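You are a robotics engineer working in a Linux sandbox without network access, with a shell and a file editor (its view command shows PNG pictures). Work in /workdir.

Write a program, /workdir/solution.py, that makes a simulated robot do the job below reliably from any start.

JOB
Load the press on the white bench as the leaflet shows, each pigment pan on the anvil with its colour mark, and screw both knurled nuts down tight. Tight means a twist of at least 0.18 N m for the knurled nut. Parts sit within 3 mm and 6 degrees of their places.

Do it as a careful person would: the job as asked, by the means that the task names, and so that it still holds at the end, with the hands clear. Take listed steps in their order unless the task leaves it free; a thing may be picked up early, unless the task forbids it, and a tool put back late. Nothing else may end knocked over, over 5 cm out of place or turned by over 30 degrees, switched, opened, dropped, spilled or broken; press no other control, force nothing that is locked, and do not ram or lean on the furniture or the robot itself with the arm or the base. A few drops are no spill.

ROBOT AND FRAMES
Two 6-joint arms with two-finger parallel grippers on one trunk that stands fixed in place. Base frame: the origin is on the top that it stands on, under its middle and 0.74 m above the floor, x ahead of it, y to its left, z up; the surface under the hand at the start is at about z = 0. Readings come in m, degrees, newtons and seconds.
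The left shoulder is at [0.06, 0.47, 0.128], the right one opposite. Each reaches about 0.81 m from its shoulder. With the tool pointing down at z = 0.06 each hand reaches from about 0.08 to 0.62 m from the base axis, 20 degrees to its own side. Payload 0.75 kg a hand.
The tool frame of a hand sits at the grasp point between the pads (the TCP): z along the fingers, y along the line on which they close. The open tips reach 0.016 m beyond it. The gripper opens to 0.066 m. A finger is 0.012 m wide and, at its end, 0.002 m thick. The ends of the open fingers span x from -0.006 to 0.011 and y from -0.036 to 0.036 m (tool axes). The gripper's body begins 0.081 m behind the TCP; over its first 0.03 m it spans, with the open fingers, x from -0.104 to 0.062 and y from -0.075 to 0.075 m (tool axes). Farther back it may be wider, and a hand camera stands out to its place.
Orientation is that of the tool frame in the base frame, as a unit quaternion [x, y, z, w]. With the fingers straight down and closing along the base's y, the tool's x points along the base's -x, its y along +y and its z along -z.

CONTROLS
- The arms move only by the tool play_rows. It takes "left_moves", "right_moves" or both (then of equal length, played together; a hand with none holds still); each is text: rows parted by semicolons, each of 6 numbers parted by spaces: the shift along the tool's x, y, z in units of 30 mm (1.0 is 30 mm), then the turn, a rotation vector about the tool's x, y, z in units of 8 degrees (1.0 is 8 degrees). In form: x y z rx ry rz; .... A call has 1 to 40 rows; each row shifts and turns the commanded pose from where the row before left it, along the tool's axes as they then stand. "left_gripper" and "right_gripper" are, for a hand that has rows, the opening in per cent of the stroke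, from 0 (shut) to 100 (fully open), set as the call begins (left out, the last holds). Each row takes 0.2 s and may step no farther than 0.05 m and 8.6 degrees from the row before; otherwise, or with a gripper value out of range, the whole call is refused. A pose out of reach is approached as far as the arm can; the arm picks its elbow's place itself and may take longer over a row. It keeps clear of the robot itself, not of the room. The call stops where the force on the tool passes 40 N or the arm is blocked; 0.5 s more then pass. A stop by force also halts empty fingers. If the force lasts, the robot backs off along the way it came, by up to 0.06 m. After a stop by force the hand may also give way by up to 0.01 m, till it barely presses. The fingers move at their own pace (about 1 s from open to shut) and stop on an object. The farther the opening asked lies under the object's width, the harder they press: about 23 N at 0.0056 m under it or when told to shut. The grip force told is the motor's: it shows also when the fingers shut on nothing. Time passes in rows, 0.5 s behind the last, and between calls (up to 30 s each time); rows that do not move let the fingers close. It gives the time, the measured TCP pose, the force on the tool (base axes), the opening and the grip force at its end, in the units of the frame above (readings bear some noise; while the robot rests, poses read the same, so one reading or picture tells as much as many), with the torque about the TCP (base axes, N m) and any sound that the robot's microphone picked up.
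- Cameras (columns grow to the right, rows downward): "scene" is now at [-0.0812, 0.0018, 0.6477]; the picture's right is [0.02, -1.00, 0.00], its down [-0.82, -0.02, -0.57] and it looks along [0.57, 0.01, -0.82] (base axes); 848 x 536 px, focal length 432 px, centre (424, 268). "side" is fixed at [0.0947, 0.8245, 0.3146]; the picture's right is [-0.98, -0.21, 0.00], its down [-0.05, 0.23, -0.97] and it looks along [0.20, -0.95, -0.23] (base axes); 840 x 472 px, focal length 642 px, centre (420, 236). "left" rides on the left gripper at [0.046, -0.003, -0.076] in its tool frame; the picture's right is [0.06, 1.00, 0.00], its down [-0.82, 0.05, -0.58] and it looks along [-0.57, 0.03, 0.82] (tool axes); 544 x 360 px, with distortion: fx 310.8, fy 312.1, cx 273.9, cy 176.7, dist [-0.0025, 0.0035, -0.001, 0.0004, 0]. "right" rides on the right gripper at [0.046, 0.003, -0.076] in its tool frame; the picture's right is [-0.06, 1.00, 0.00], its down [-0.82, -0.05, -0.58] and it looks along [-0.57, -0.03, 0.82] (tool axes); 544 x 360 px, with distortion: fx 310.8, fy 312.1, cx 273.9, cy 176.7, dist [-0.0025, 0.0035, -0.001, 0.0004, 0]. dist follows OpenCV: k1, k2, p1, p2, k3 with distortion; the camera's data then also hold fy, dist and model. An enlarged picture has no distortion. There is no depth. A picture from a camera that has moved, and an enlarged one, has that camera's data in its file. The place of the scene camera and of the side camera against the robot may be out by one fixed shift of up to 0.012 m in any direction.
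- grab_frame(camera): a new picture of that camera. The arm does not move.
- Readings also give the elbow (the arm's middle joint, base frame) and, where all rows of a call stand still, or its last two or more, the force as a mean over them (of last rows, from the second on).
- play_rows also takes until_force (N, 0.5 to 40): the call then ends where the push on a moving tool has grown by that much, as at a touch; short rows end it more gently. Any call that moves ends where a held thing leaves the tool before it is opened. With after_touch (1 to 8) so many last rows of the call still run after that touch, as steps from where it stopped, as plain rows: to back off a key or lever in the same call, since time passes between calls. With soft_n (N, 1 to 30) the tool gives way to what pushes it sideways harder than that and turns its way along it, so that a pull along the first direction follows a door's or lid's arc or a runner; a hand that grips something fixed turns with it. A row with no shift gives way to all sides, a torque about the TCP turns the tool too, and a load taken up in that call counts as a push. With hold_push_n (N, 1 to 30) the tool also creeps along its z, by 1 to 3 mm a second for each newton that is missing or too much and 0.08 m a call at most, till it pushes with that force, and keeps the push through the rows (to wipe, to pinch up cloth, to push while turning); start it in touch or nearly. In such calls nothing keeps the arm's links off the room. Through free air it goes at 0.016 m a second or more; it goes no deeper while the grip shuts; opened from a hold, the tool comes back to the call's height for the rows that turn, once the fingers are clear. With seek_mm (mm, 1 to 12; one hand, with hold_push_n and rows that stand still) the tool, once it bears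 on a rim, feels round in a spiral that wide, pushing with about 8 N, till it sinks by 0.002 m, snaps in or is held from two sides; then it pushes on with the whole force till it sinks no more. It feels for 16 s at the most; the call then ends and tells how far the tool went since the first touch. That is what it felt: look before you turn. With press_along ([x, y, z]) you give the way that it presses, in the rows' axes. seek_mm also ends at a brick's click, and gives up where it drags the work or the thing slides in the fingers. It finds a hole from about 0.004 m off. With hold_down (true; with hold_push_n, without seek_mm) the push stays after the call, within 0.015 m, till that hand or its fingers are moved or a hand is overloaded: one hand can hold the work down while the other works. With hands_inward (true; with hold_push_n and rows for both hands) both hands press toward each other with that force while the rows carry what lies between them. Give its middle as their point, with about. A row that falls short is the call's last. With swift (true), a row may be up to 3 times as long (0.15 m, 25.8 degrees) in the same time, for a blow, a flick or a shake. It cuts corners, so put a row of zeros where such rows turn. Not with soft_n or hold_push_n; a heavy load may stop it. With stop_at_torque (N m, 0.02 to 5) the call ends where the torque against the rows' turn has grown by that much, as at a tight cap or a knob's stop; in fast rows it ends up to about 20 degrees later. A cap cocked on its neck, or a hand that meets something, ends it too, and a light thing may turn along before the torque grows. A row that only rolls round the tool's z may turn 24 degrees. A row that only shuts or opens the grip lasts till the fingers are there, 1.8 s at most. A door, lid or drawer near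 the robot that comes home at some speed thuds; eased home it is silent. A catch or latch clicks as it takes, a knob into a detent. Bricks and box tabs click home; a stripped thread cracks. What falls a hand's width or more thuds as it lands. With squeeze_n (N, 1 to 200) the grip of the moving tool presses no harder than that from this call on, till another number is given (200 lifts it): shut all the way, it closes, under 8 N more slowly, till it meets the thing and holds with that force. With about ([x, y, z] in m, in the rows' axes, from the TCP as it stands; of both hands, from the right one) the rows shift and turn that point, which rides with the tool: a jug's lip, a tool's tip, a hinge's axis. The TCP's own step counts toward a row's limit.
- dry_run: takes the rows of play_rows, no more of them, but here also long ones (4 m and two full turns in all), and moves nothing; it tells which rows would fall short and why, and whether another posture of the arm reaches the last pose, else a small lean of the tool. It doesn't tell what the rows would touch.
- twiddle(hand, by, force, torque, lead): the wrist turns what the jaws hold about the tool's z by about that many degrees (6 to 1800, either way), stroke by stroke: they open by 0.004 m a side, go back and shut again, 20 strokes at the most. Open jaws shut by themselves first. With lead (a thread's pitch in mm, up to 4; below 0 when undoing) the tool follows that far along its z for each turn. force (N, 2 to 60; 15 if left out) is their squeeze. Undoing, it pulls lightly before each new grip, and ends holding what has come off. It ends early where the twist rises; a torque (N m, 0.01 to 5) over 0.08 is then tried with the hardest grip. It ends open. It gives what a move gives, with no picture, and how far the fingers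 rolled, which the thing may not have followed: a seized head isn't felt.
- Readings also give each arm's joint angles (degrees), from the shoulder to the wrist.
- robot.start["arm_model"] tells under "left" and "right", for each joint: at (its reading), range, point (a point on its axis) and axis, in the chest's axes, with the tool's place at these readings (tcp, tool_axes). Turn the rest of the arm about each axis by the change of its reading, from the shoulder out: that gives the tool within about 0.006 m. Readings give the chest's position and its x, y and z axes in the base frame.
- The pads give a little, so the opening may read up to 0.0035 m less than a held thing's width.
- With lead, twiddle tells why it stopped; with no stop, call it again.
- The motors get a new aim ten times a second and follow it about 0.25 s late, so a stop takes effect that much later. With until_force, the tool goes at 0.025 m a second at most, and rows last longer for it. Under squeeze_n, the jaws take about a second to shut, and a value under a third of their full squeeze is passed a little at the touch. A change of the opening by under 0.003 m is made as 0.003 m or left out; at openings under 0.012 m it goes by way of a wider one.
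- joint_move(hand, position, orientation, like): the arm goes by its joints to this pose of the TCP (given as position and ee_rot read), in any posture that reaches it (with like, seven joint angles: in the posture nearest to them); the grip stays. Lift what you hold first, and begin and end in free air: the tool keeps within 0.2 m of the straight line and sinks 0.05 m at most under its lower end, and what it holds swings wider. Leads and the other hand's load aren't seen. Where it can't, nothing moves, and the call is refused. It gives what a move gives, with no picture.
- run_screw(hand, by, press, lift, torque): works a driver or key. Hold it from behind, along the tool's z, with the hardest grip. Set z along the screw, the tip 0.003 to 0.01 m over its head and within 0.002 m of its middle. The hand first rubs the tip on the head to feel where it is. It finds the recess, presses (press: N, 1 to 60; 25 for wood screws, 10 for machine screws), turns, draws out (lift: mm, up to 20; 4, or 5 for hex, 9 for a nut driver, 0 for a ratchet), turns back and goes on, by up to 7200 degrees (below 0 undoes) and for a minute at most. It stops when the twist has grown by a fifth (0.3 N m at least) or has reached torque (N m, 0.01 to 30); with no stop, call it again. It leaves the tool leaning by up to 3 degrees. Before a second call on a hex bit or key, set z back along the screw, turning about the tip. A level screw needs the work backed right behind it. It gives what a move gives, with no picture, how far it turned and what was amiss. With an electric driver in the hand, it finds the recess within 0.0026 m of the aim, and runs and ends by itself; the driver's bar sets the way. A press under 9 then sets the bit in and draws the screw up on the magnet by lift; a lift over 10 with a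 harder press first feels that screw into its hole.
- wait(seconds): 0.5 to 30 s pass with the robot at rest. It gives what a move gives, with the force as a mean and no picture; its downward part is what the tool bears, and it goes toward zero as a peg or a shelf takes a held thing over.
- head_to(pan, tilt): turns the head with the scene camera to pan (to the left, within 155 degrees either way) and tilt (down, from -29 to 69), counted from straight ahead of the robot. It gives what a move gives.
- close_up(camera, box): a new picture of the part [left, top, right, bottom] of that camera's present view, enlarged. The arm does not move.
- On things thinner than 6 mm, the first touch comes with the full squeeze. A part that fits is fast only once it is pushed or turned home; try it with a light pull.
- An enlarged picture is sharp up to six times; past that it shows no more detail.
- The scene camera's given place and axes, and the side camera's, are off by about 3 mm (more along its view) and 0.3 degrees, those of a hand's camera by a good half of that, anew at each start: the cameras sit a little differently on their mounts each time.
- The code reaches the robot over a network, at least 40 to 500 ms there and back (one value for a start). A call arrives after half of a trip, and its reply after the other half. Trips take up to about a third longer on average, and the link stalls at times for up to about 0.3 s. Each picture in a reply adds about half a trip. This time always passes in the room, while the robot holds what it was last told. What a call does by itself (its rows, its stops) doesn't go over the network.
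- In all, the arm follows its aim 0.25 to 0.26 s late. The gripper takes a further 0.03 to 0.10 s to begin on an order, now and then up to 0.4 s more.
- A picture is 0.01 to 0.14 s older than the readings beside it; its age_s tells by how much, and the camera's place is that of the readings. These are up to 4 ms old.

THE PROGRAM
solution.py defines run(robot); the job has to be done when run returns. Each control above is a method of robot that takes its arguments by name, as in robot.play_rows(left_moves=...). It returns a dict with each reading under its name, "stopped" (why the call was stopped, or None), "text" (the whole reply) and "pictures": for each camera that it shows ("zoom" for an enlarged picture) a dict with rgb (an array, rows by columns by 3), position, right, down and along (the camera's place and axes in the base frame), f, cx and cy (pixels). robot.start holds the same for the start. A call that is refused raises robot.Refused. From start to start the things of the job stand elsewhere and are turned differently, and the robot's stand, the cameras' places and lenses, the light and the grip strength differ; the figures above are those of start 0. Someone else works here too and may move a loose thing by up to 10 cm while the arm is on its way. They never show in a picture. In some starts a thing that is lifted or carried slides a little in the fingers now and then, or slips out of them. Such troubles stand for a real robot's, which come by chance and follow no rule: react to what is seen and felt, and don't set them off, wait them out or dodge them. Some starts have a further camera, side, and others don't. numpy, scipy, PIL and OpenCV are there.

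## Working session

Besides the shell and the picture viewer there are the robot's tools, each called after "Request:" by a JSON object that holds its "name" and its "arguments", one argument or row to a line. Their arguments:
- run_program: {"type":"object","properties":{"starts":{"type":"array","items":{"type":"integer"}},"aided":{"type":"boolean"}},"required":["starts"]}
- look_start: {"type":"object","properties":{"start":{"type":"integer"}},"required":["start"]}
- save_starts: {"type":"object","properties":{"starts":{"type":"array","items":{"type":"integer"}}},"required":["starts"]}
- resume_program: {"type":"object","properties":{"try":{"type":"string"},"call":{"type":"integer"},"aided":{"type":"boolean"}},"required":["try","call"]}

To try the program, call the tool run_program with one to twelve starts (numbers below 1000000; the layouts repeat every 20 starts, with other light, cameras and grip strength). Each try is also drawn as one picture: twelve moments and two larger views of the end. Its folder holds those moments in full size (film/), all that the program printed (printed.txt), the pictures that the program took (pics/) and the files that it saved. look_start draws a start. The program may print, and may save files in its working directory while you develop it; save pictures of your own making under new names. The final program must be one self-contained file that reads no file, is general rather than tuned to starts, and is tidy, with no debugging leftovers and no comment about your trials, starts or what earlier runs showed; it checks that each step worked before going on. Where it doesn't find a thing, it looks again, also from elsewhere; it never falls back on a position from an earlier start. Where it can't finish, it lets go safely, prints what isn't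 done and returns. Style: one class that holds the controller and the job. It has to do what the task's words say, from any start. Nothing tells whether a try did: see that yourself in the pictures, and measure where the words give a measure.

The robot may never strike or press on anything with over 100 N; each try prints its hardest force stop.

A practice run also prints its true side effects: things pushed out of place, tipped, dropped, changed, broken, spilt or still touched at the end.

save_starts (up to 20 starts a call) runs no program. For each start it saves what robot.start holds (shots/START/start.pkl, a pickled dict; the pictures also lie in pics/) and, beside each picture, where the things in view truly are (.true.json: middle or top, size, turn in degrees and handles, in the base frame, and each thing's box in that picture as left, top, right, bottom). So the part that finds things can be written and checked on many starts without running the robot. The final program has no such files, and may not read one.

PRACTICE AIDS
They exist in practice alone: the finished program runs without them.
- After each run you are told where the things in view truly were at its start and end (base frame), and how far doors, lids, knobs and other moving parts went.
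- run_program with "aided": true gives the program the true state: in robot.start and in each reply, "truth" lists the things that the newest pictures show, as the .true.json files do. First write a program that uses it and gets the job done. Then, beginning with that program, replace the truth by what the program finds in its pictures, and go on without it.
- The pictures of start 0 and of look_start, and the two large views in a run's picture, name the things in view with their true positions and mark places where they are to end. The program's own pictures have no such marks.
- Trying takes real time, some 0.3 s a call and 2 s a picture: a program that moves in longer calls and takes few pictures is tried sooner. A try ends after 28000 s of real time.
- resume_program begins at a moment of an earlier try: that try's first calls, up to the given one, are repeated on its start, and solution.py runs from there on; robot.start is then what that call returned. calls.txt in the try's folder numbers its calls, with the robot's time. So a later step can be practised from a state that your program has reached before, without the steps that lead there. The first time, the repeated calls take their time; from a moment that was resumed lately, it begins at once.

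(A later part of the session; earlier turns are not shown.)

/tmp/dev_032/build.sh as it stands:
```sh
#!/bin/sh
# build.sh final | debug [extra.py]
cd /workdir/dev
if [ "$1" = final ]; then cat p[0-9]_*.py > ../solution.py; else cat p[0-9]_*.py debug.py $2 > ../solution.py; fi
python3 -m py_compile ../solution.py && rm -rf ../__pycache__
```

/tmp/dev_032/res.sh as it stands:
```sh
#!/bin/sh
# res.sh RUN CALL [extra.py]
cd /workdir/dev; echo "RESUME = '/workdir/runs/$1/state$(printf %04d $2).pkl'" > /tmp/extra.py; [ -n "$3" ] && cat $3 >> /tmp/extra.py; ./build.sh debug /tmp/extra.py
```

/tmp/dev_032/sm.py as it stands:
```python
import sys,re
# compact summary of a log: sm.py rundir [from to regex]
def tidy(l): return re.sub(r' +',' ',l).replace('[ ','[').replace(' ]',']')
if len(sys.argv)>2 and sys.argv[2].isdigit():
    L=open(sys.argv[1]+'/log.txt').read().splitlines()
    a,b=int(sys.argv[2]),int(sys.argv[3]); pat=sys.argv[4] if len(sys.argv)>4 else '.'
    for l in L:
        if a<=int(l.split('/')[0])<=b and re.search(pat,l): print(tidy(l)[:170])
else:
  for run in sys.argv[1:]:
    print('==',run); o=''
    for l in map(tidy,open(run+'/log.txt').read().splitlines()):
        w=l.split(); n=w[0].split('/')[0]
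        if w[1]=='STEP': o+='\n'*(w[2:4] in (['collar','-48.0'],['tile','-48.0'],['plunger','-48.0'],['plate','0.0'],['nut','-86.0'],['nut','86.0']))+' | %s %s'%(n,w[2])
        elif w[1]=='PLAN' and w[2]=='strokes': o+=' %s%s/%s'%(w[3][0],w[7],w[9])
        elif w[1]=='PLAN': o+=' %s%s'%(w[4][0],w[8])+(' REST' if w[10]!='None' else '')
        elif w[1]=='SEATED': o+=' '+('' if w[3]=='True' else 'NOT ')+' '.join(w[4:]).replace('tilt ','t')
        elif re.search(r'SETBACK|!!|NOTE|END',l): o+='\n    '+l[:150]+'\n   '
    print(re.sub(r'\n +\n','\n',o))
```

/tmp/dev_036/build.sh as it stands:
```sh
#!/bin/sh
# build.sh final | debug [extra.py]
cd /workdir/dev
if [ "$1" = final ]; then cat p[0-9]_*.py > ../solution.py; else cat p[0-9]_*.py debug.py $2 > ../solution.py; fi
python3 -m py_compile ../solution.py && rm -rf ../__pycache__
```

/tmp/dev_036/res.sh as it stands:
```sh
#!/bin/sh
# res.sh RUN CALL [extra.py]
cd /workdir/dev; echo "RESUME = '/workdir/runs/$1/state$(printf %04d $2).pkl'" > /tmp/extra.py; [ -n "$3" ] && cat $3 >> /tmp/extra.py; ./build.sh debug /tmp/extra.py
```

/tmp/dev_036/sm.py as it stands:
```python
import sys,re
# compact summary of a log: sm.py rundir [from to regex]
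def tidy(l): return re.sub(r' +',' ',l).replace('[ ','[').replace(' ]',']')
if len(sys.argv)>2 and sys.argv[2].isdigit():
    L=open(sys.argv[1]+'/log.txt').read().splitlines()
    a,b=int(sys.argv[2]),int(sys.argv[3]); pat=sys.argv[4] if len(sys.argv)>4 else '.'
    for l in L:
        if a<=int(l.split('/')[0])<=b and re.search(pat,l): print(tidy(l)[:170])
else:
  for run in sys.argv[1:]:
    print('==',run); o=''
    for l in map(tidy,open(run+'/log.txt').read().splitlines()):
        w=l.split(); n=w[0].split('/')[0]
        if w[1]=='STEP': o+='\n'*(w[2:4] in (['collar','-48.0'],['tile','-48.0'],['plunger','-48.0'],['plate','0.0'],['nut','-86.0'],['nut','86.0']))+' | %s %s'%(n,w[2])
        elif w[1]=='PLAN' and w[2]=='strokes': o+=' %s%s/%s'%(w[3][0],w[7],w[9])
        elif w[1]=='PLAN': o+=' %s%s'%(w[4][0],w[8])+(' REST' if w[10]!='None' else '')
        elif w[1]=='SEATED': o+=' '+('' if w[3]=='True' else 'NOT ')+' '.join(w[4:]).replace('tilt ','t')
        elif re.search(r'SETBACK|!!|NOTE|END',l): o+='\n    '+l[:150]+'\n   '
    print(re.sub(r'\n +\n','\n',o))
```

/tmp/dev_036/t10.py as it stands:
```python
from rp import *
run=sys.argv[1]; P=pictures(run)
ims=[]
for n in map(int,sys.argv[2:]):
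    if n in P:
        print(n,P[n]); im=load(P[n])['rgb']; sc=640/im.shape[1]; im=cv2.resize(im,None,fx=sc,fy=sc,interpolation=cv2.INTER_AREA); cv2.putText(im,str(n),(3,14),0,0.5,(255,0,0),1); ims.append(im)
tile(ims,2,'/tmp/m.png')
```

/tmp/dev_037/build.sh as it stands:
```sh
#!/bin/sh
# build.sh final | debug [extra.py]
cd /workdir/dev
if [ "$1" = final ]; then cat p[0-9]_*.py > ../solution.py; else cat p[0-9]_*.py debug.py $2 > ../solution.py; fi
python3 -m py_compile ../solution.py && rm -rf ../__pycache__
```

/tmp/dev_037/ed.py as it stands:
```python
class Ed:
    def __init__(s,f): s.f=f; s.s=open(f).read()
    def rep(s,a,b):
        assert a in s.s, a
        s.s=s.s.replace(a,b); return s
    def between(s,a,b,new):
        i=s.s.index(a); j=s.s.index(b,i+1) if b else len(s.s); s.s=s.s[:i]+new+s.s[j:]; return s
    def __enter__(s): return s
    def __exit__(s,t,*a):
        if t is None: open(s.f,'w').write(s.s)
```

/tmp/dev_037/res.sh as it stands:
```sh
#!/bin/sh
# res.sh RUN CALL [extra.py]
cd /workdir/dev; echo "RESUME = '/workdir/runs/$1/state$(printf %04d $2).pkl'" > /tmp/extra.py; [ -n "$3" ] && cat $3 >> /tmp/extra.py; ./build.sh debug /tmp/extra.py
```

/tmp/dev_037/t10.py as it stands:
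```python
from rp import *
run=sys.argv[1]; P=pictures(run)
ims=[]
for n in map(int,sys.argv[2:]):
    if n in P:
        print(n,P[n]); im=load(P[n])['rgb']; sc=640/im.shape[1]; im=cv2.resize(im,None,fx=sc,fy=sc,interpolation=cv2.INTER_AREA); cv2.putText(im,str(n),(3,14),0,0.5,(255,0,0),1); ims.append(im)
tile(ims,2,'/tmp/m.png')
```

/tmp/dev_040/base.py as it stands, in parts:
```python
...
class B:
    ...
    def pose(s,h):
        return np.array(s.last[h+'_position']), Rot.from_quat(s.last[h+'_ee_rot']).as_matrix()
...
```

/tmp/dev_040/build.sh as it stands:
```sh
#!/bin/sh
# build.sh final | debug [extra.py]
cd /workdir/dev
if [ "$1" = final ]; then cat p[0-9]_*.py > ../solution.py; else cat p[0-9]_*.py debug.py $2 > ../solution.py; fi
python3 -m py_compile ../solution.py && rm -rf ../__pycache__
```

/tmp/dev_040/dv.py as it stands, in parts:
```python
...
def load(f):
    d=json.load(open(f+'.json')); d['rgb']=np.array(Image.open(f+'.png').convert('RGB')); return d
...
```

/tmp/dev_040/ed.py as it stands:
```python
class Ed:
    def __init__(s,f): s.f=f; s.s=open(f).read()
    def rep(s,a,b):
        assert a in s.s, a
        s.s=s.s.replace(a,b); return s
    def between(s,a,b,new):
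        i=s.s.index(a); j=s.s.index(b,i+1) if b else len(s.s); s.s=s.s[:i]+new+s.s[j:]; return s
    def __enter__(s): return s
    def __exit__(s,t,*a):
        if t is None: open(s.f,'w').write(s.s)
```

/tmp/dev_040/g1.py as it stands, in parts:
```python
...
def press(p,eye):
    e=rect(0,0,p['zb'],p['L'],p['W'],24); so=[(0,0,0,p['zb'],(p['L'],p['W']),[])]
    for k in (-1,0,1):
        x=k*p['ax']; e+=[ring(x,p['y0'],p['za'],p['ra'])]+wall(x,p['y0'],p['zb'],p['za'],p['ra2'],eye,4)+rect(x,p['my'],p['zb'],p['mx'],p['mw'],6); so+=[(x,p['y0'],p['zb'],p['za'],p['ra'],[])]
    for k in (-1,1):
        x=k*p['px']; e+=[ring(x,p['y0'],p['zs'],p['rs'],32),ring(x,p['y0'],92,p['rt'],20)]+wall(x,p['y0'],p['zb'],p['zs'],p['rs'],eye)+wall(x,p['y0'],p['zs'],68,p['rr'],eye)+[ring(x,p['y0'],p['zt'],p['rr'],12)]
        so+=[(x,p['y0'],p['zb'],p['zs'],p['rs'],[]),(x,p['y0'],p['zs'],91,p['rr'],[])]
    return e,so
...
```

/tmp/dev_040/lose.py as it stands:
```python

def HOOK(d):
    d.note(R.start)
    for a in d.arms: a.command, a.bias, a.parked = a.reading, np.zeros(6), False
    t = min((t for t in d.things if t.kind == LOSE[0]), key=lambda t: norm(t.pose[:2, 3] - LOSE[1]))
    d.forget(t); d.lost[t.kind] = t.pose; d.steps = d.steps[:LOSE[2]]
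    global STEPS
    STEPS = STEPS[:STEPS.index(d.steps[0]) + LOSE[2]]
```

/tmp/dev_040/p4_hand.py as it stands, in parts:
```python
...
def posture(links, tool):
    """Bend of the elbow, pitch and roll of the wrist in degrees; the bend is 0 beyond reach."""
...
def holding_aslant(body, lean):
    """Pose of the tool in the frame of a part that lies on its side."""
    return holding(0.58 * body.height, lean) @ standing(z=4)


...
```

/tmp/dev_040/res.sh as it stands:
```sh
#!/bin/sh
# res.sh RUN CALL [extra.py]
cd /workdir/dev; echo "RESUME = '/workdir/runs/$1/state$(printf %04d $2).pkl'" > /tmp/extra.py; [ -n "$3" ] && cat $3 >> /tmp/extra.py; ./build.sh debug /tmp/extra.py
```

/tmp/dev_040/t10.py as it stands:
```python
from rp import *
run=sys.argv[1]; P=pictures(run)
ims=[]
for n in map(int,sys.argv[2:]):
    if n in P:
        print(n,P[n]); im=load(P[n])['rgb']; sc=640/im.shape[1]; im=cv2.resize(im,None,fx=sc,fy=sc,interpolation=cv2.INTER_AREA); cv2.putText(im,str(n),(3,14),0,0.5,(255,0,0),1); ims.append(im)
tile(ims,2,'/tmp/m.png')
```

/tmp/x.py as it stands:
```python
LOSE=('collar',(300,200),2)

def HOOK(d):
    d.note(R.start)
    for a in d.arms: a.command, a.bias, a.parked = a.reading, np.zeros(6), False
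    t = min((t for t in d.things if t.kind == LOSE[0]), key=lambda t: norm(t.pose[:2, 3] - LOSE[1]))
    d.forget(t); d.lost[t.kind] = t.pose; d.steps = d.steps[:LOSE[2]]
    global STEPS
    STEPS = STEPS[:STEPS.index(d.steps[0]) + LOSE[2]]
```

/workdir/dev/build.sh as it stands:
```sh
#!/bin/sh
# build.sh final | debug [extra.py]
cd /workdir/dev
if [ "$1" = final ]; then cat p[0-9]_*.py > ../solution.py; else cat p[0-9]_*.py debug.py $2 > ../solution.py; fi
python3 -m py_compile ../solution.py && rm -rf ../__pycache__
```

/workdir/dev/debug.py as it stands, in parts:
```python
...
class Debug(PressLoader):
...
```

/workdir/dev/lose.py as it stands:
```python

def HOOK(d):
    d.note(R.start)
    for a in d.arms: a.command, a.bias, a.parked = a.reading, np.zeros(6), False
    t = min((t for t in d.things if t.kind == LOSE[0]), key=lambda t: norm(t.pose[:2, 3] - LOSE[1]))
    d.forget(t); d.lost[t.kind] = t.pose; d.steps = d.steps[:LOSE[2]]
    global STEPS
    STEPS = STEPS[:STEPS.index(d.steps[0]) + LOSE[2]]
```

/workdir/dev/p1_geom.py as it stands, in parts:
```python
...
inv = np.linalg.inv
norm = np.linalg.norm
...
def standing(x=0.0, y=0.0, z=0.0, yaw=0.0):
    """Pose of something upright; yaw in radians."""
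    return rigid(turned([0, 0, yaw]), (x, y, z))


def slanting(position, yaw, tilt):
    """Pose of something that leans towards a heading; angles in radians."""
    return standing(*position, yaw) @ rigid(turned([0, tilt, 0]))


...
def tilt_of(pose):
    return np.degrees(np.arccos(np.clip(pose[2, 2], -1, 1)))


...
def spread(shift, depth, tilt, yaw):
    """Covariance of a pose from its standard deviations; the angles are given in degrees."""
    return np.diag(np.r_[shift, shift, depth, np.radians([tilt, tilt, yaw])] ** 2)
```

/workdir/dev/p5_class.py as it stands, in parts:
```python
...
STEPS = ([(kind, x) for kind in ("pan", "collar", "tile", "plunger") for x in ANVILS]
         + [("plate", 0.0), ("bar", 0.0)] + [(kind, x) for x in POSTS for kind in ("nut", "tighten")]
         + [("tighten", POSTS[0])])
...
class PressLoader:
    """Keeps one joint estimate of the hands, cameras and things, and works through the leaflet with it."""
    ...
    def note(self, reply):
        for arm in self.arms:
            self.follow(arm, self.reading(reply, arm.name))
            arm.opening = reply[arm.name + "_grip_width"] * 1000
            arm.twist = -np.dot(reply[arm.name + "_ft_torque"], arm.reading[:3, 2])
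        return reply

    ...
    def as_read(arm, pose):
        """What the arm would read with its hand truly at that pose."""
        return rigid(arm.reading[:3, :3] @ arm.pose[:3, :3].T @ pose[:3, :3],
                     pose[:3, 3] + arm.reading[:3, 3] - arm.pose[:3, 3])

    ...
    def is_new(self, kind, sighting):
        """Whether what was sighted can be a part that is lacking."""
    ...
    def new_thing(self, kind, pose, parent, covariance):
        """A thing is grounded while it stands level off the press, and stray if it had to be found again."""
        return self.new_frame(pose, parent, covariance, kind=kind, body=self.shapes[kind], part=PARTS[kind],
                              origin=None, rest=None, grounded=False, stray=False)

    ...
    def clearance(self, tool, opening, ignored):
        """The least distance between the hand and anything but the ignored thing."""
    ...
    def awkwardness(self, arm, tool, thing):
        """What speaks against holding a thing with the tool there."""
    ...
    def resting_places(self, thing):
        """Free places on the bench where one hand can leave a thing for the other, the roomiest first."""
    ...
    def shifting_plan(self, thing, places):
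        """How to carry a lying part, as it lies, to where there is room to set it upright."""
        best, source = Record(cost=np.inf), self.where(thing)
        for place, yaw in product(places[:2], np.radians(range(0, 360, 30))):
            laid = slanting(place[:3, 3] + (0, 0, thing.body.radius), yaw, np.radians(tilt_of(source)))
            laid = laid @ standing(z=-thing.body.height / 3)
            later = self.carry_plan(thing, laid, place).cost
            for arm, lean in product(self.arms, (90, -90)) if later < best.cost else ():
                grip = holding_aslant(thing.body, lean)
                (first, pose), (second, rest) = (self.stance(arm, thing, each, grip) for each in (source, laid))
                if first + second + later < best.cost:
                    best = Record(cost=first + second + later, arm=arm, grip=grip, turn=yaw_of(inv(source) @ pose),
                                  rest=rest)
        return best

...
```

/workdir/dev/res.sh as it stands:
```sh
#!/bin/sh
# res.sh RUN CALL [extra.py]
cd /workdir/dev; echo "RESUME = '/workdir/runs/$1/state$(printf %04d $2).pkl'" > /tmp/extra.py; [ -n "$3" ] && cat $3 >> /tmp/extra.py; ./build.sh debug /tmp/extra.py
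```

Request:
{"name": "resume_program", "arguments": {
  "try": "runs/040_start40",
  "call": 246
}}

```text
start 40: the program ran to its end; ended at 781 s after 99 calls; force stops 0; side effects: none; picture: runs/042_start40/film.png
truly, at the start (base frame, m): three pan press middle [0.297, -0.035, 0.046], turned 151.0 degrees; pan of loose green pigment middle [0.248, 0.177, 0.015], turned -97.0 degrees; die collar middle [0.345, 0.31, 0.015], turned -97.0 degrees; pressing tile middle [0.424, 0.3, 0.014], turned -97.0 degrees; brass plunger middle [0.27, -0.265, 0.021], turned -89.0 degrees; pan of loose purple pigment middle [0.265, 0.32, 0.015], turned -97.0 degrees; die collar middle [0.336, 0.238, 0.015], turned -97.0 degrees; pressing tile middle [0.415, 0.229, 0.014], turned -97.0 degrees; brass plunger middle [0.272, -0.325, 0.021], turned -89.0 degrees; pan of loose orange pigment middle [0.257, 0.248, 0.015], turned -97.0 degrees; die collar middle [0.327, 0.167, 0.015], turned -97.0 degrees; pressing tile middle [0.407, 0.157, 0.014], turned -97.0 degrees; brass plunger middle [0.273, -0.385, 0.021], turned -89.0 degrees; guide plate middle [0.389, -0.322, 0.022], turned -89.0 degrees; pressure bar middle [0.457, -0.321, 0.018], turned -89.0 degrees; knurled nut middle [0.324, -0.284, 0.012], turned -89.0 degrees
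truly, at the end (base frame, m): three pan press middle [0.297, -0.035, 0.046], turned 151.0 degrees; pan of loose green pigment middle [0.338, -0.058, 0.024], turned -176.0 degrees; die collar middle [0.254, -0.011, 0.025], turned -96.0 degrees; pressing tile middle [0.424, 0.3, 0.014], turned -97.0 degrees; brass plunger middle [0.27, -0.265, 0.021], turned -89.0 degrees; pan of loose purple pigment middle [0.297, -0.036, 0.024], turned -71.0 degrees; die collar middle [0.297, -0.036, 0.025], turned -151.0 degrees; pressing tile middle [0.415, 0.229, 0.014], turned -97.0 degrees; brass plunger middle [0.272, -0.325, 0.021], turned -89.0 degrees; pan of loose orange pigment middle [0.254, -0.012, 0.024], turned -87.0 degrees; die collar middle [0.338, -0.058, 0.025], turned -103.0 degrees; pressing tile middle [0.407, 0.157, 0.014], turned -97.0 degrees; brass plunger middle [0.273, -0.385, 0.021], turned -89.0 degrees; guide plate middle [0.389, -0.322, 0.022], turned -89.0 degrees; pressure bar middle [0.457, -0.321, 0.018], turned -89.0 degrees; knurled nut middle [0.324, -0.284, 0.012], turned -89.0 degrees
The press is loaded and both nuts are tight.
```

```bash
cd /workdir/dev; python3 sm.py ../runs/042_start40 0 999 'NOTE|SETBACK|SURVEY|PLAN|STEP|SEATED|found|!!' | cut -c1-150 | head -30
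```

```text
232/0 STEP collar 0.0
232/0 SURVEY
239/556 NOTE found [('collar', [306, 88, 24], 94)]
242/572 NOTE lies collar [310. 88. 21.] tilt 87 on press [45. -111.] False
242/572 PLAN collar 0.0 right cost 0.7 lean -64 rest [130. -100.] 1.3s
269/638 PLAN collar 0.0 right cost 0.3 lean 0 rest None 0.1s
298/698 SEATED collar True [-0.7 1.3 -0.5] tilt 0.3
298/698 STEP collar 48.0
298/698 PLAN collar 48.0 left cost 0.3 lean 0 rest None 0.0s
330/772 SEATED collar True [1.4 0.2 -0.7] tilt 0.5
```

```bash
cd /workdir/dev; (echo "LOSE=('tile',(404,161),3)"; cat lose.py; echo "
_h = HOOK
def HOOK(d):
    _h(d)
    global STEPS
    STEPS = [s for s in STEPS if s != ('collar', 0.0)]
    d.things = [t for t in d.things if t.kind != 'tile']; d.steps = d.steps[:1]; STEPS = STEPS[:STEPS.index(d.steps[0]) + 1]
    d.things += []
    _n = d.is_new
    d.is_new = lambda k, s: _n(k, s) and (k != 'tile' or s.pose[1, 3] < 60)
") > /tmp/x.py; sh res.sh 040_start40 395 /tmp/x.py
```

```text
(no output)
```

Request:
{"name": "resume_program", "arguments": {
  "try": "runs/040_start40",
  "call": 417
}}

```text
start 40: the program crashed; ended at 996 s after 0 calls; force stops 0; side effects: none; picture: runs/043_start40/film.png
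truly, at the start (base frame, m): three pan press middle [0.297, -0.035, 0.046], turned 151.0 degrees; pan of loose green pigment middle [0.248, 0.177, 0.015], turned -97.0 degrees; die collar middle [0.345, 0.31, 0.015], turned -97.0 degrees; pressing tile middle [0.424, 0.3, 0.014], turned -97.0 degrees; brass plunger middle [0.27, -0.265, 0.021], turned -89.0 degrees; pan of loose purple pigment middle [0.265, 0.32, 0.015], turned -97.0 degrees; die collar middle [0.336, 0.238, 0.015], turned -97.0 degrees; pressing tile middle [0.415, 0.229, 0.014], turned -97.0 degrees; brass plunger middle [0.272, -0.325, 0.021], turned -89.0 degrees; pan of loose orange pigment middle [0.257, 0.248, 0.015], turned -97.0 degrees; die collar middle [0.327, 0.167, 0.015], turned -97.0 degrees; pressing tile middle [0.407, 0.157, 0.014], turned -97.0 degrees; brass plunger middle [0.273, -0.385, 0.021], turned -89.0 degrees; guide plate middle [0.389, -0.322, 0.022], turned -89.0 degrees; pressure bar middle [0.457, -0.321, 0.018], turned -89.0 degrees; knurled nut middle [0.324, -0.284, 0.012], turned -89.0 degrees
truly, at the end (base frame, m): three pan press middle [0.297, -0.035, 0.046], turned 151.0 degrees; die collar middle [0.255, -0.012, 0.025], turned -99.0 degrees; pressing tile middle [0.424, 0.3, 0.014], turned -97.0 degrees; brass plunger middle [0.27, -0.265, 0.021], turned -89.0 degrees; pan of loose purple pigment middle [0.297, -0.037, 0.024], turned -71.0 degrees; die collar middle [0.311, 0.073, 0.019], turned 174.0 degrees; pressing tile middle [0.415, 0.229, 0.014], turned -97.0 degrees; brass plunger middle [0.272, -0.325, 0.021], turned -89.0 degrees; pan of loose orange pigment middle [0.255, -0.012, 0.024], turned -78.0 degrees; die collar middle [0.338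, -0.058, 0.025], turned -103.0 degrees; pressing tile middle [0.338, -0.058, 0.03], turned -96.0 degrees; brass plunger middle [0.273, -0.385, 0.021], turned -89.0 degrees; guide plate middle [0.389, -0.322, 0.022], turned -89.0 degrees; pressure bar middle [0.457, -0.321, 0.018], turned -89.0 degrees; knurled nut middle [0.324, -0.284, 0.012], turned -89.0 degrees; knurled nut middle [0.326, -0.364, 0.012], turned -89.0 degrees
Traceback (most recent call last):
  File "solution.py", line 2023, in run
    d.work()
    ~~~~~~^^
  File "solution.py", line 1896, in work
    self.install(*self.steps[0])
    ~~~~~~~~~~~~^^^^^^^^^^^^^^^^
  File "solution.py", line 1985, in install
    if s.bench: s.save()
                ~~~~~~^^
  File "solution.py", line 1992, in save
    pickle.dump({k: v for k, v in s.__dict__.items() if k not in ('robot', 'pic')}, open('state%04d.pkl' % R.n, 'wb'))
    ~~~~~~~~~~~^^^^^^^^^^^^^^^^^^^^^^^^^^^^^^^^^^^^^^^^^^^^^^^^^^^^^^^^^^^^^^^^^^^^^^^^^^^^^^^^^^^^^^^^^^^^^^^^^^^^^^^
AttributeError: Can't get local object 'HOOK.<locals>.<lambda>'
```

```bash
cd /workdir/dev; python3 sm.py ../runs/043_start40 0 999 'NOTE|SETBACK|SURVEY|PLAN|STEP|SEATED|found|!!' | cut -c1-150 | head -14;  (echo "LOSE=('plunger',(262,-232),3)"; cat lose.py; echo "
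_h = HOOK
def HOOK(d):
    _h(d)
    global STEPS
    d.things = [t for t in d.things if t.kind != 'plunger']; d.steps = d.steps[:1]; STEPS = STEPS[:STEPS.index(d.steps[0]) + 1]
    _n = d.is_new
    d.is_new = lambda k, s: _n(k, s) and (k != 'plunger' or s.pose[1, 3] > -200)
") > /tmp/x.py; sh res.sh 040_start49 924 /tmp/x.py
```

```text
395/0 STEP tile -48.0
```

Request:
{"name": "resume_program", "arguments": {
  "try": "runs/040_start49",
  "call": 938
}}

```text
start 49: the program crashed; ended at 1941 s after 0 calls; force stops 0; side effects: none; picture: runs/044_start49/film.png
truly, at the start (base frame, m): three pan press middle [0.372, -0.026, 0.046], turned 130.0 degrees; pan of loose green pigment middle [0.268, 0.178, 0.015], turned -91.0 degrees; die collar middle [0.352, 0.32, 0.015], turned -91.0 degrees; pressing tile middle [0.431, 0.318, 0.014], turned -91.0 degrees; brass plunger middle [0.259, -0.237, 0.021], turned -93.0 degrees; pan of loose purple pigment middle [0.272, 0.322, 0.015], turned -91.0 degrees; die collar middle [0.35, 0.248, 0.015], turned -91.0 degrees; pressing tile middle [0.43, 0.246, 0.014], turned -91.0 degrees; brass plunger middle [0.256, -0.297, 0.021], turned -93.0 degrees; pan of loose orange pigment middle [0.27, 0.25, 0.015], turned -91.0 degrees; die collar middle [0.348, 0.176, 0.015], turned -91.0 degrees; pressing tile middle [0.428, 0.174, 0.014], turned -91.0 degrees; brass plunger middle [0.253, -0.357, 0.021], turned -93.0 degrees; guide plate middle [0.373, -0.303, 0.022], turned -93.0 degrees; pressure bar middle [0.441, -0.306, 0.018], turned -93.0 degrees; knurled nut middle [0.311, -0.26, 0.012], turned -93.0 degrees
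truly, at the end (base frame, m): three pan press middle [0.372, -0.026, 0.046], turned 130.0 degrees; pan of loose green pigment middle [0.308, 0.133, 0.006], turned 91.0 degrees; die collar middle [0.352, 0.32, 0.015], turned -91.0 degrees; pressing tile middle [0.432, 0.318, 0.014], turned -91.0 degrees; brass plunger middle [0.377, -0.125, 0.01], turned -66.0 degrees; pan of loose purple pigment middle [0.342, 0.076, 0.011], turned -120.0 degrees; die collar middle [0.35, 0.248, 0.015], turned -91.0 degrees; pressing tile middle [0.43, 0.246, 0.014], turned -91.0 degrees; brass plunger middle [0.256, -0.297, 0.021], turned -93.0 degrees; pan of loose orange pigment middle [0.403, -0.063, 0.024], turned -158.0 degrees; die collar middle [0.404, -0.063, 0.025], turned -87.0 degrees; pressing tile middle [0.403, -0.063, 0.03], turned -151.0 degrees; brass plunger middle [0.253, -0.357, 0.021], turned -93.0 degrees; guide plate middle [0.373, -0.303, 0.022], turned -93.0 degrees; pressure bar middle [0.441, -0.306, 0.018], turned -93.0 degrees; knurled nut middle [0.311, -0.26, 0.012], turned -93.0 degrees
Traceback (most recent call last):
  File "solution.py", line 2023, in run
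    d.work()
    ~~~~~~^^
  File "solution.py", line 1896, in work
    self.install(*self.steps[0])
    ~~~~~~~~~~~~^^^^^^^^^^^^^^^^
  File "solution.py", line 1985, in install
    if s.bench: s.save()
                ~~~~~~^^
  File "solution.py", line 1992, in save
    pickle.dump({k: v for k, v in s.__dict__.items() if k not in ('robot', 'pic')}, open('state%04d.pkl' % R.n, 'wb'))
    ~~~~~~~~~~~^^^^^^^^^^^^^^^^^^^^^^^^^^^^^^^^^^^^^^^^^^^^^^^^^^^^^^^^^^^^^^^^^^^^^^^^^^^^^^^^^^^^^^^^^^^^^^^^^^^^^^^
AttributeError: Can't get local object 'HOOK.<locals>.<lambda>'
```

```bash
cd /workdir/dev; python3 sm.py ../runs/044_start49 0 1999 'NOTE|SETBACK|SURVEY|PLAN|STEP|SEATED|found|!!' | cut -c1-150 | head -24
```

```text
924/0 STEP plunger -48.0
```

```bash
cd /workdir/dev; cat > only.py <<'E'

# ONLY=(kind,(x,y)): resume after a slip, do one step with the part near (x,y) alone
def HOOK(d):
    global STEPS
    d.note(R.start)
    for a in d.arms: a.command, a.bias, a.parked = a.reading, np.zeros(6), False
    d.things = [t for t in d.things if t.kind != ONLY[0]]; d.lost[ONLY[0]] = standing(*ONLY[1], 100)
    d.steps = d.steps[:1]; STEPS = STEPS[:STEPS.index(d.steps[0]) + 1]
Debug.is_new = lambda s, k, x: PressLoader.is_new(s, k, x) and (k != ONLY[0] or norm(x.pose[:2, 3] - ONLY[1]) < 80)
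E
(echo "ONLY=('tile',(338,-58))"; cat only.py) > /tmp/x.py; sh res.sh 040_start40 395 /tmp/x.py
```

```text
(no output)
```

Request:
{"name": "resume_program", "arguments": {
  "try": "runs/040_start40",
  "call": 417
}}

```text
start 40: the program ran to its end; ended at 1028 s after 14 calls; force stops 0; side effects: none; picture: runs/045_start40/film.png
truly, at the start (base frame, m): three pan press middle [0.297, -0.035, 0.046], turned 151.0 degrees; pan of loose green pigment middle [0.248, 0.177, 0.015], turned -97.0 degrees; die collar middle [0.345, 0.31, 0.015], turned -97.0 degrees; pressing tile middle [0.424, 0.3, 0.014], turned -97.0 degrees; brass plunger middle [0.27, -0.265, 0.021], turned -89.0 degrees; pan of loose purple pigment middle [0.265, 0.32, 0.015], turned -97.0 degrees; die collar middle [0.336, 0.238, 0.015], turned -97.0 degrees; pressing tile middle [0.415, 0.229, 0.014], turned -97.0 degrees; brass plunger middle [0.272, -0.325, 0.021], turned -89.0 degrees; pan of loose orange pigment middle [0.257, 0.248, 0.015], turned -97.0 degrees; die collar middle [0.327, 0.167, 0.015], turned -97.0 degrees; pressing tile middle [0.407, 0.157, 0.014], turned -97.0 degrees; brass plunger middle [0.273, -0.385, 0.021], turned -89.0 degrees; guide plate middle [0.389, -0.322, 0.022], turned -89.0 degrees; pressure bar middle [0.457, -0.321, 0.018], turned -89.0 degrees; knurled nut middle [0.324, -0.284, 0.012], turned -89.0 degrees
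truly, at the end (base frame, m): three pan press middle [0.297, -0.035, 0.046], turned 151.0 degrees; pan of loose green pigment middle [0.339, -0.058, 0.024], turned -177.0 degrees; die collar middle [0.255, -0.012, 0.025], turned -99.0 degrees; pressing tile middle [0.424, 0.3, 0.014], turned -97.0 degrees; brass plunger middle [0.27, -0.265, 0.021], turned -89.0 degrees; pan of loose purple pigment middle [0.297, -0.037, 0.024], turned -71.0 degrees; die collar middle [0.311, 0.073, 0.019], turned 174.0 degrees; pressing tile middle [0.415, 0.229, 0.014], turned -97.0 degrees; brass plunger middle [0.272, -0.325, 0.021], turned -89.0 degrees; pan of loose orange pigment middle [0.255, -0.012, 0.024], turned -78.0 degrees; die collar middle [0.338, -0.058, 0.025], turned -103.0 degrees; pressing tile middle [0.338, -0.058, 0.03], turned -96.0 degrees; brass plunger middle [0.273, -0.385, 0.021], turned -89.0 degrees; guide plate middle [0.389, -0.322, 0.022], turned -89.0 degrees; pressure bar middle [0.457, -0.321, 0.018], turned -89.0 degrees; knurled nut middle [0.324, -0.284, 0.012], turned -89.0 degrees
The press is loaded and both nuts are tight.
```

```bash
cd /workdir/dev; python3 sm.py ../runs/045_start40 0 999 'NOTE|SETBACK|SURVEY|PLAN|STEP|SEATED|found|!!' | cut -c1-150 | head -14;  (echo "ONLY=('plunger',(370,-125))"; cat only.py) > /tmp/x.py; sh res.sh 040_start49 924 /tmp/x.py
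```

```text
395/0 STEP tile -48.0
395/0 SURVEY
402/1004 NOTE found [('tile', [333, -54, 29], 1)]
405/1016 NOTE lies tile [335. -55. 28.] tilt 1 on press [-47. 1.] False
408/1021 SEATED tile True [1. 0.4 0.5] tilt 1.0
```

Request:
{"name": "resume_program", "arguments": {
  "try": "runs/040_start49",
  "call": 938
}}

```text
start 49: the program ran to its end; ended at 2646 s after 217 calls; force stops 0; side effects: none; picture: runs/046_start49/film.png
truly, at the start (base frame, m): three pan press middle [0.372, -0.026, 0.046], turned 130.0 degrees; pan of loose green pigment middle [0.268, 0.178, 0.015], turned -91.0 degrees; die collar middle [0.352, 0.32, 0.015], turned -91.0 degrees; pressing tile middle [0.431, 0.318, 0.014], turned -91.0 degrees; brass plunger middle [0.259, -0.237, 0.021], turned -93.0 degrees; pan of loose purple pigment middle [0.272, 0.322, 0.015], turned -91.0 degrees; die collar middle [0.35, 0.248, 0.015], turned -91.0 degrees; pressing tile middle [0.43, 0.246, 0.014], turned -91.0 degrees; brass plunger middle [0.256, -0.297, 0.021], turned -93.0 degrees; pan of loose orange pigment middle [0.27, 0.25, 0.015], turned -91.0 degrees; die collar middle [0.348, 0.176, 0.015], turned -91.0 degrees; pressing tile middle [0.428, 0.174, 0.014], turned -91.0 degrees; brass plunger middle [0.253, -0.357, 0.021], turned -93.0 degrees; guide plate middle [0.373, -0.303, 0.022], turned -93.0 degrees; pressure bar middle [0.441, -0.306, 0.018], turned -93.0 degrees; knurled nut middle [0.311, -0.26, 0.012], turned -93.0 degrees
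truly, at the end (base frame, m): three pan press middle [0.372, -0.026, 0.046], turned 130.0 degrees; pan of loose green pigment middle [0.308, 0.133, 0.006], turned 91.0 degrees; die collar middle [0.352, 0.32, 0.015], turned -91.0 degrees; pressing tile middle [0.432, 0.318, 0.014], turned -91.0 degrees; brass plunger middle [0.377, -0.125, 0.01], turned -66.0 degrees; pan of loose purple pigment middle [0.342, 0.076, 0.011], turned -120.0 degrees; die collar middle [0.35, 0.248, 0.015], turned -91.0 degrees; pressing tile middle [0.43, 0.246, 0.014], turned -91.0 degrees; brass plunger middle [0.256, -0.297, 0.021], turned -93.0 degrees; die collar middle [0.404, -0.063, 0.025], turned -87.0 degrees; pressing tile middle [0.403, -0.063, 0.03], turned -151.0 degrees; brass plunger middle [0.253, -0.357, 0.021], turned -93.0 degrees; guide plate middle [0.373, -0.303, 0.022], turned -93.0 degrees; pressure bar middle [0.441, -0.306, 0.018], turned -93.0 degrees; knurled nut middle [0.311, -0.26, 0.012], turned -93.0 degrees; knurled nut middle [0.307, -0.34, 0.012], turned -93.0 degrees
Not finished (a plunger is not to be found). Still to do: plunger
```

```bash
cd /workdir/dev; python3 sm.py ../runs/046_start49 0 1999 'NOTE|SETBACK|SURVEY|PLAN|STEP|SEATED|found|!!' | cut -c1-150 | head -24
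```

```text
924/0 STEP plunger -48.0
924/0 SURVEY
931/1950 NOTE found [('plunger', [362, -126, 19], 108)]
934/1964 NOTE lies plunger [365. -127. 16.] tilt 108 on press [-75. 76.] False
934/1964 SETBACK the plunger lies where no hand can take it to its place
935/1978 SURVEY
941/1983 NOTE found [('plunger', [362, -126, 19], 109)]
944/1998 NOTE lies plunger [365. -126. 17.] tilt 109 on press [-74. 75.] False
944/1998 SETBACK the plunger lies where no hand can take it to its place
945/2013 SURVEY
951/2019 NOTE found [('plunger', [362, -126, 20], 110)]
954/2034 NOTE lies plunger [364. -126. 16.] tilt 109 on press [-74. 76.] False
954/2034 SETBACK the plunger lies where no hand can take it to its place
955/2049 SURVEY
961/2054 NOTE found [('plunger', [363, -126, 18], 106)]
964/2069 NOTE lies plunger [365. -126. 17.] tilt 108 on press [-75. 75.] False
964/2069 SETBACK the plunger lies where no hand can take it to its place
965/2084 SURVEY
971/2089 NOTE found [('plunger', [362, -126, 19], 108)]
974/2104 NOTE lies plunger [364. -126. 16.] tilt 109 on press [-74. 76.] False
974/2104 SETBACK the plunger lies where no hand can take it to its place
975/2118 SURVEY
986/2134 NOTE found [('plunger', [361, -125, 18], 105)]
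989/2148 NOTE lies plunger [364. -126. 16.] tilt 108 on press [-74. 75.] False
```

```bash
cd /workdir/dev; cat > t19.py <<'E'
from rp import *
run='../runs/046_start49'
st=pickle.load(open(run+'/state0924.pkl','rb')); s=PressLoader.__new__(PressLoader); s.__dict__.update(st); s.bench.view.rgb=s.bench.view.rgb.astype(np.float32)
o=[o for o in pickle.load(open(run+'/obs.pkl','rb')) if o['n']<=934 and tilt_of(o['world'])>45][-1]
w=o['world']; w=slanting(w[:3,3],np.arctan2(w[1,2],w[0,2]),np.radians(tilt_of(w)))
t=s.new_thing('plunger',w,None,spread(1,1,1,1)); s.things.append(t)
print('axis',w[:3,2],'on press',(inv(s.press.pose)@w)[:3,2], (inv(s.press.pose)@w)[:3,3])
print('places',[p[:2,3] for p in s.resting_places(t)])
for arm in s.arms:
  for lean in (48,64,72,90,108,124,140):
    row=[]
    for sg,turn in product((1,-1),(-30,-15,0,15,30)):
        g=holding_aslant(t.body,sg*lean); tool=w@standing(yaw=np.radians(turn+(180 if sg>0 else 0)))@g
        b,p,r=posture(arm.links,s.as_read(arm,tool))
        a=s.awkwardness(arm,tool,t); row.append('%4.1f'%a if a<99 else 'c%3.0f'%s.clearance(tool,23,t) if s.clearance(tool,23,t)<=1.5 else 'post')
    print(arm.name[0],lean,'down %.2f'%tool[2,2],row)
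E
python3 t19.py; python3 t10.py ../runs/046_start49 933 934 >/dev/null
```

```text
axis [ 0.84  0.43 -0.31] on press [-0.21 -0.93 -0.31] [-75.32  75.67  15.69]
places [array([150.,   0.]), array([170.,   0.]), array([150., -25.]), array([150.,  25.])]
l 48 down 0.82 ['c  0', 'c  0', 'c  0', 'c  0', 'c  0', 'c  0', 'c  0', 'c  0', 'c  0', 'c  0']
l 64 down 0.88 ['c  0', 'c  0', 'c  0', 'c  0', 'c  0', 'c  0', 'c  0', 'c  0', 'c  0', 'c  0']
l 72 down 0.88 ['c  0', 'c  0', 'c  0', 'c  0', 'c  0', 'c  0', 'c  0', 'c  0', 'c  0', 'c  0']
l 90 down 0.82 ['c  0', 'c  0', 'c  0', 'c  0', 'c  0', 'c  0', 'c  0', 'c  0', 'c  0', 'c  0']
l 108 down 0.68 ['c  0', 'c  0', 'c  0', 'c  0', 'c  0', 'c  0', 'c  0', 'c  0', 'c  0', 'c  0']
l 124 down 0.51 ['c  0', 'c  0', 'c  0', 'c  0', 'c  0', 'c  0', 'c  0', 'c  0', 'c  0', 'c  0']
l 140 down 0.29 ['c  0', 'c  0', 'c  0', 'c  0', 'c  0', 'c  0', 'c  0', 'c  0', 'c  0', 'c  0']
r 48 down 0.82 ['c  0', 'c  0', 'c  0', 'c  0', 'c  0', 'c  0', 'c  0', 'c  0', 'c  0', 'c  0']
r 64 down 0.88 ['c  0', 'c  0', 'c  0', 'c  0', 'c  0', 'c  0', 'c  0', 'c  0', 'c  0', 'c  0']
r 72 down 0.88 ['c  0', 'c  0', 'c  0', 'c  0', 'c  0', 'c  0', 'c  0', 'c  0', 'c  0', 'c  0']
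r 90 down 0.82 ['c  0', 'c  0', 'c  0', 'c  0', 'c  0', 'c  0', 'c  0', 'c  0', 'c  0', 'c  0']
r 108 down 0.68 ['c  0', 'c  0', 'c  0', 'c  0', 'c  0', 'c  0', 'c  0', 'c  0', 'c  0', 'c  0']
r 124 down 0.51 ['c  0', 'c  0', 'c  0', 'c  0', 'c  0', 'c  0', 'c  0', 'c  0', 'c  0', 'c  0']
r 140 down 0.29 ['c  0', 'c  0', 'c  0', 'c  0', 'c  0', 'c  0', 'c  0', 'c  0', 'c  0', 'c  0']Traceback (most recent call last):
  File "/workdir/dev/t10.py", line 7, in <module>
    tile(ims,2,'/tmp/m.png')
    ~~~~^^^^^^^^^^^^^^^^^^^^
  File "/workdir/dev/dv.py", line 16, in tile
    H=max(i.shape[0] for i in ims);W=max(i.shape[1] for i in ims); m=np.zeros((H*((len(ims)+cols-1)//cols),W*cols,3),np.uint8)
ValueError: max() iterable argument is empty
```

View /tmp/m.png

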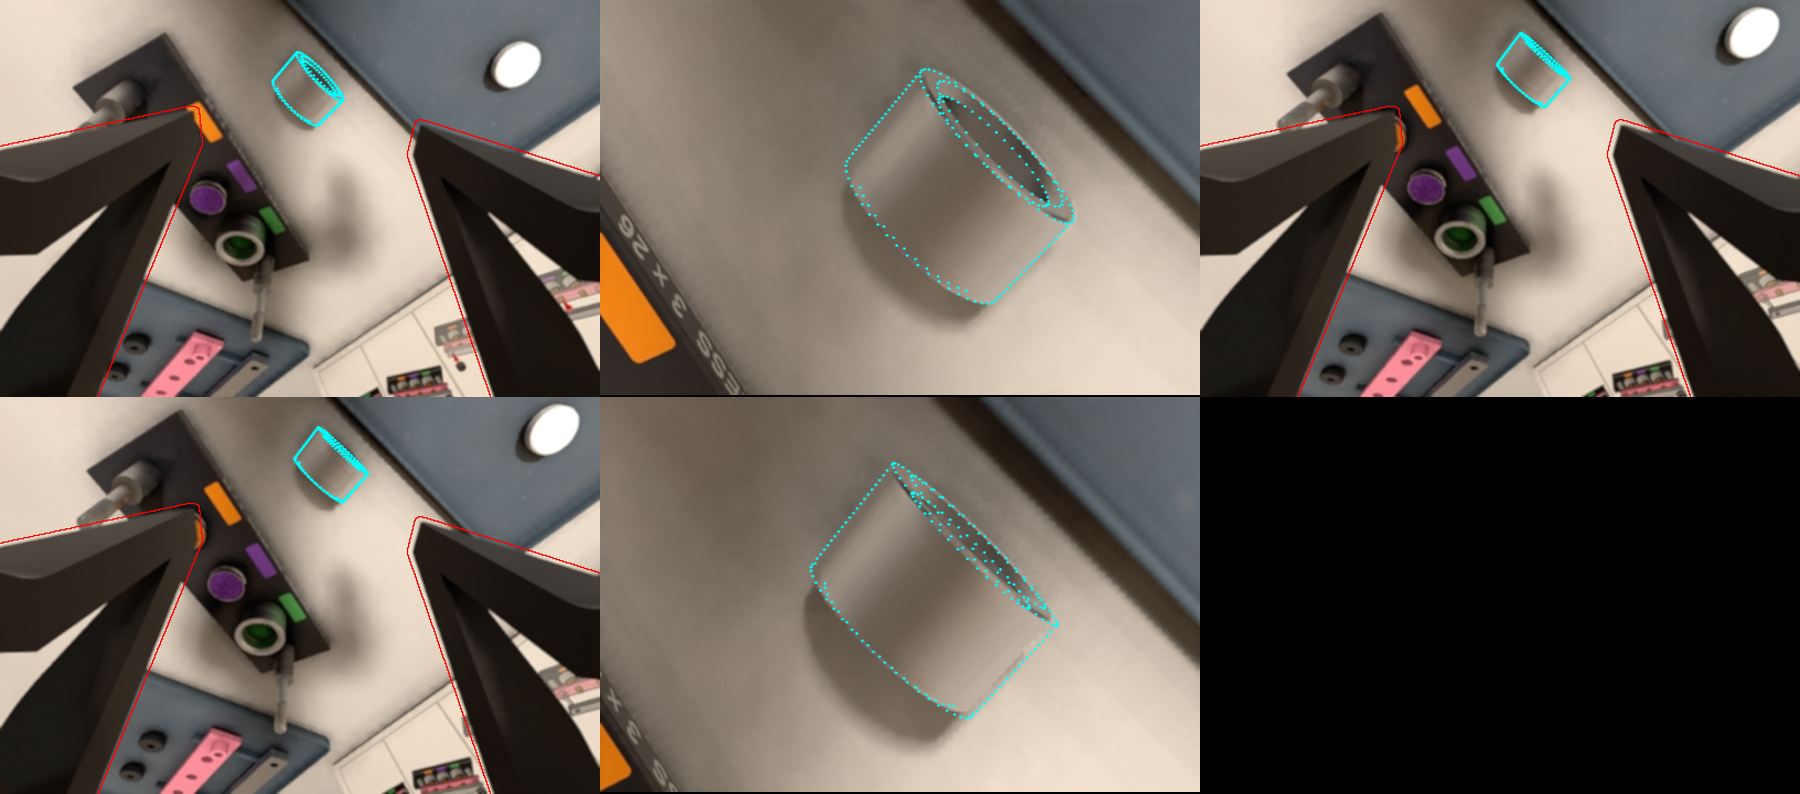

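```bash
cd /workdir/dev; sed -i 's/(180 if sg>0 else 0)/(0 if sg>0 else 180)/' t19.py; python3 t19.py | tr -d "',"
```

```text
axis [ 0.84  0.43 -0.31] on press [-0.21 -0.93 -0.31] [-75.32  75.67  15.69]
places [array([150.   0.]) array([170.   0.]) array([150. -25.]) array([150.  25.])]
l 48 down -0.40 [c  0 c  0 c  0 c  0 c  0 c  0 c  0 c  0 c  0 c  0]
l 64 down -0.60 [c  0 c  0 c  0 c  0 c  0 c  0 c -9 c -6 c -7 c  0]
l 72 down -0.68 [c  0 c -7 c -3 c -3 c  0 c  0 c -7 c -3 c -3 c  0]
l 90 down -0.82 [c -4 c -1 c -1 c -0 c -0 c -3 c -1 c -0 c  1 c -0]
l 108 down -0.88 [ 8.1 post post post post  8.2 c  1 c -0 post post]
l 124 down -0.86 [post post post post post post post post post post]
l 140 down -0.77 [post post post post post post post post post post]
r 48 down -0.40 [c  0 c  0 c  0 c  0 c  0 c  0 c  0 c  0 c  0 c  0]
r 64 down -0.60 [c  0 c  0 c  0 c  0 c  0 c  0 c -9 c -6 c -7 c  0]
r 72 down -0.68 [c  0 c -7 c -3 c -3 c  0 c  0 c -7 c -3 c -3 c  0]
r 90 down -0.82 [c -4 c -1 c -1 c -0 c -0 c -3 c -1 c -0 c  1 c -0]
r 108 down -0.88 [ 5.5  2.0  0.7  1.9  5.1 post c  1 c -0 post post]
r 124 down -0.86 [ 4.9  1.7  0.5  1.8  5.2 post post  0.9  2.3 post]
r 140 down -0.77 [ 4.9  1.7  0.6 post post post post  0.7 post post]
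```

```bash
cd /workdir/dev; cat > /tmp/e.py <<'E'
from ed import Ed
with Ed('p5_class.py') as e:
    e.rep('''product(self.arms, (90, -90)) if later''','''product(self.arms, (90, -90, 108, -108, 124, -124)) if later''')
E
PYTHONPATH=. python3 /tmp/e.py; (echo "ONLY=('plunger',(370,-125))"; sed 's/< 80)/< 80 or s.surveys > 0 and len(s.things) and x.pose[1, 3] > -200)/' only.py) > /tmp/x.py; sh res.sh 040_start49 924 /tmp/x.py
```

```text
(no output)
```

Request:
{"name": "resume_program", "arguments": {
  "try": "runs/040_start49",
  "call": 938
}}

```text
start 49: the program ran to its end; ended at 2415 s after 209 calls; force stops 0; side effects: none; picture: runs/047_start49/film.png
truly, at the start (base frame, m): three pan press middle [0.372, -0.026, 0.046], turned 130.0 degrees; pan of loose green pigment middle [0.268, 0.178, 0.015], turned -91.0 degrees; die collar middle [0.352, 0.32, 0.015], turned -91.0 degrees; pressing tile middle [0.431, 0.318, 0.014], turned -91.0 degrees; brass plunger middle [0.259, -0.237, 0.021], turned -93.0 degrees; pan of loose purple pigment middle [0.272, 0.322, 0.015], turned -91.0 degrees; die collar middle [0.35, 0.248, 0.015], turned -91.0 degrees; pressing tile middle [0.43, 0.246, 0.014], turned -91.0 degrees; brass plunger middle [0.256, -0.297, 0.021], turned -93.0 degrees; pan of loose orange pigment middle [0.27, 0.25, 0.015], turned -91.0 degrees; die collar middle [0.348, 0.176, 0.015], turned -91.0 degrees; pressing tile middle [0.428, 0.174, 0.014], turned -91.0 degrees; brass plunger middle [0.253, -0.357, 0.021], turned -93.0 degrees; guide plate middle [0.373, -0.303, 0.022], turned -93.0 degrees; pressure bar middle [0.441, -0.306, 0.018], turned -93.0 degrees; knurled nut middle [0.311, -0.26,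 0.012], turned -93.0 degrees
truly, at the end (base frame, m): three pan press middle [0.372, -0.026, 0.046], turned 130.0 degrees; pan of loose green pigment middle [0.308, 0.133, 0.006], turned 91.0 degrees; die collar middle [0.352, 0.32, 0.015], turned -91.0 degrees; pressing tile middle [0.432, 0.318, 0.014], turned -91.0 degrees; brass plunger middle [0.405, -0.061, 0.049], turned -166.0 degrees; pan of loose purple pigment middle [0.342, 0.076, 0.01], turned -120.0 degrees; die collar middle [0.35, 0.248, 0.015], turned -91.0 degrees; pressing tile middle [0.43, 0.246, 0.014], turned -91.0 degrees; brass plunger middle [0.256, -0.297, 0.021], turned -93.0 degrees; pan of loose orange pigment middle [0.404, -0.062, 0.024], turned -158.0 degrees; die collar middle [0.404, -0.062, 0.025], turned -87.0 degrees; pressing tile middle [0.404, -0.063, 0.029], turned -151.0 degrees; brass plunger middle [0.253, -0.357, 0.021], turned -93.0 degrees; guide plate middle [0.373, -0.303, 0.022], turned -93.0 degrees; pressure bar middle [0.441, -0.306, 0.018], turned -93.0 degrees; knurled nut middle [0.311, -0.26, 0.012], turned -93.0 degrees
The press is loaded and both nuts are tight.
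```

```bash
cd /workdir/dev; python3 sm.py ../runs/047_start49 0 1999 'NOTE|SETBACK|SURVEY|PLAN|STEP|SEATED|found|!!' | cut -c1-150 | head -16
```

```text
924/0 STEP plunger -48.0
924/0 SURVEY
931/1950 NOTE found [('plunger', [362, -126, 19], 108)]
934/1963 NOTE lies plunger [365. -127. 16.] tilt 108 on press [-75. 75.] False
934/1963 PLAN plunger -48.0 right cost 8.3 lean 108 rest [144.8 -9.] 9.0s
962/2022 NOTE lies plunger [146. -9. 16.] tilt 108 on press [156. 167.] False
962/2022 PLAN plunger -48.0 left cost 2.5 lean -72 rest [170. 0.] 1.8s
990/2086 PLAN plunger -48.0 right cost 0.4 lean 0 rest None 0.0s
1008/2130 SETBACK the press is not in sight
1009/2135 SURVEY
1015/2143 NOTE found [('press', [374, -21, 0], 0)]
1024/2170 SETBACK the press is not in sight
1025/2174 SURVEY
1031/2183 NOTE found [('press', [374, -21, 0], 0)]
1042/2212 SETBACK the press is not in sight
1043/2216 SURVEY
```

```bash
cd /workdir/dev; sh build.sh debug; awk 'length>120' p[0-9]_*.py
```

```text
(no output)
```

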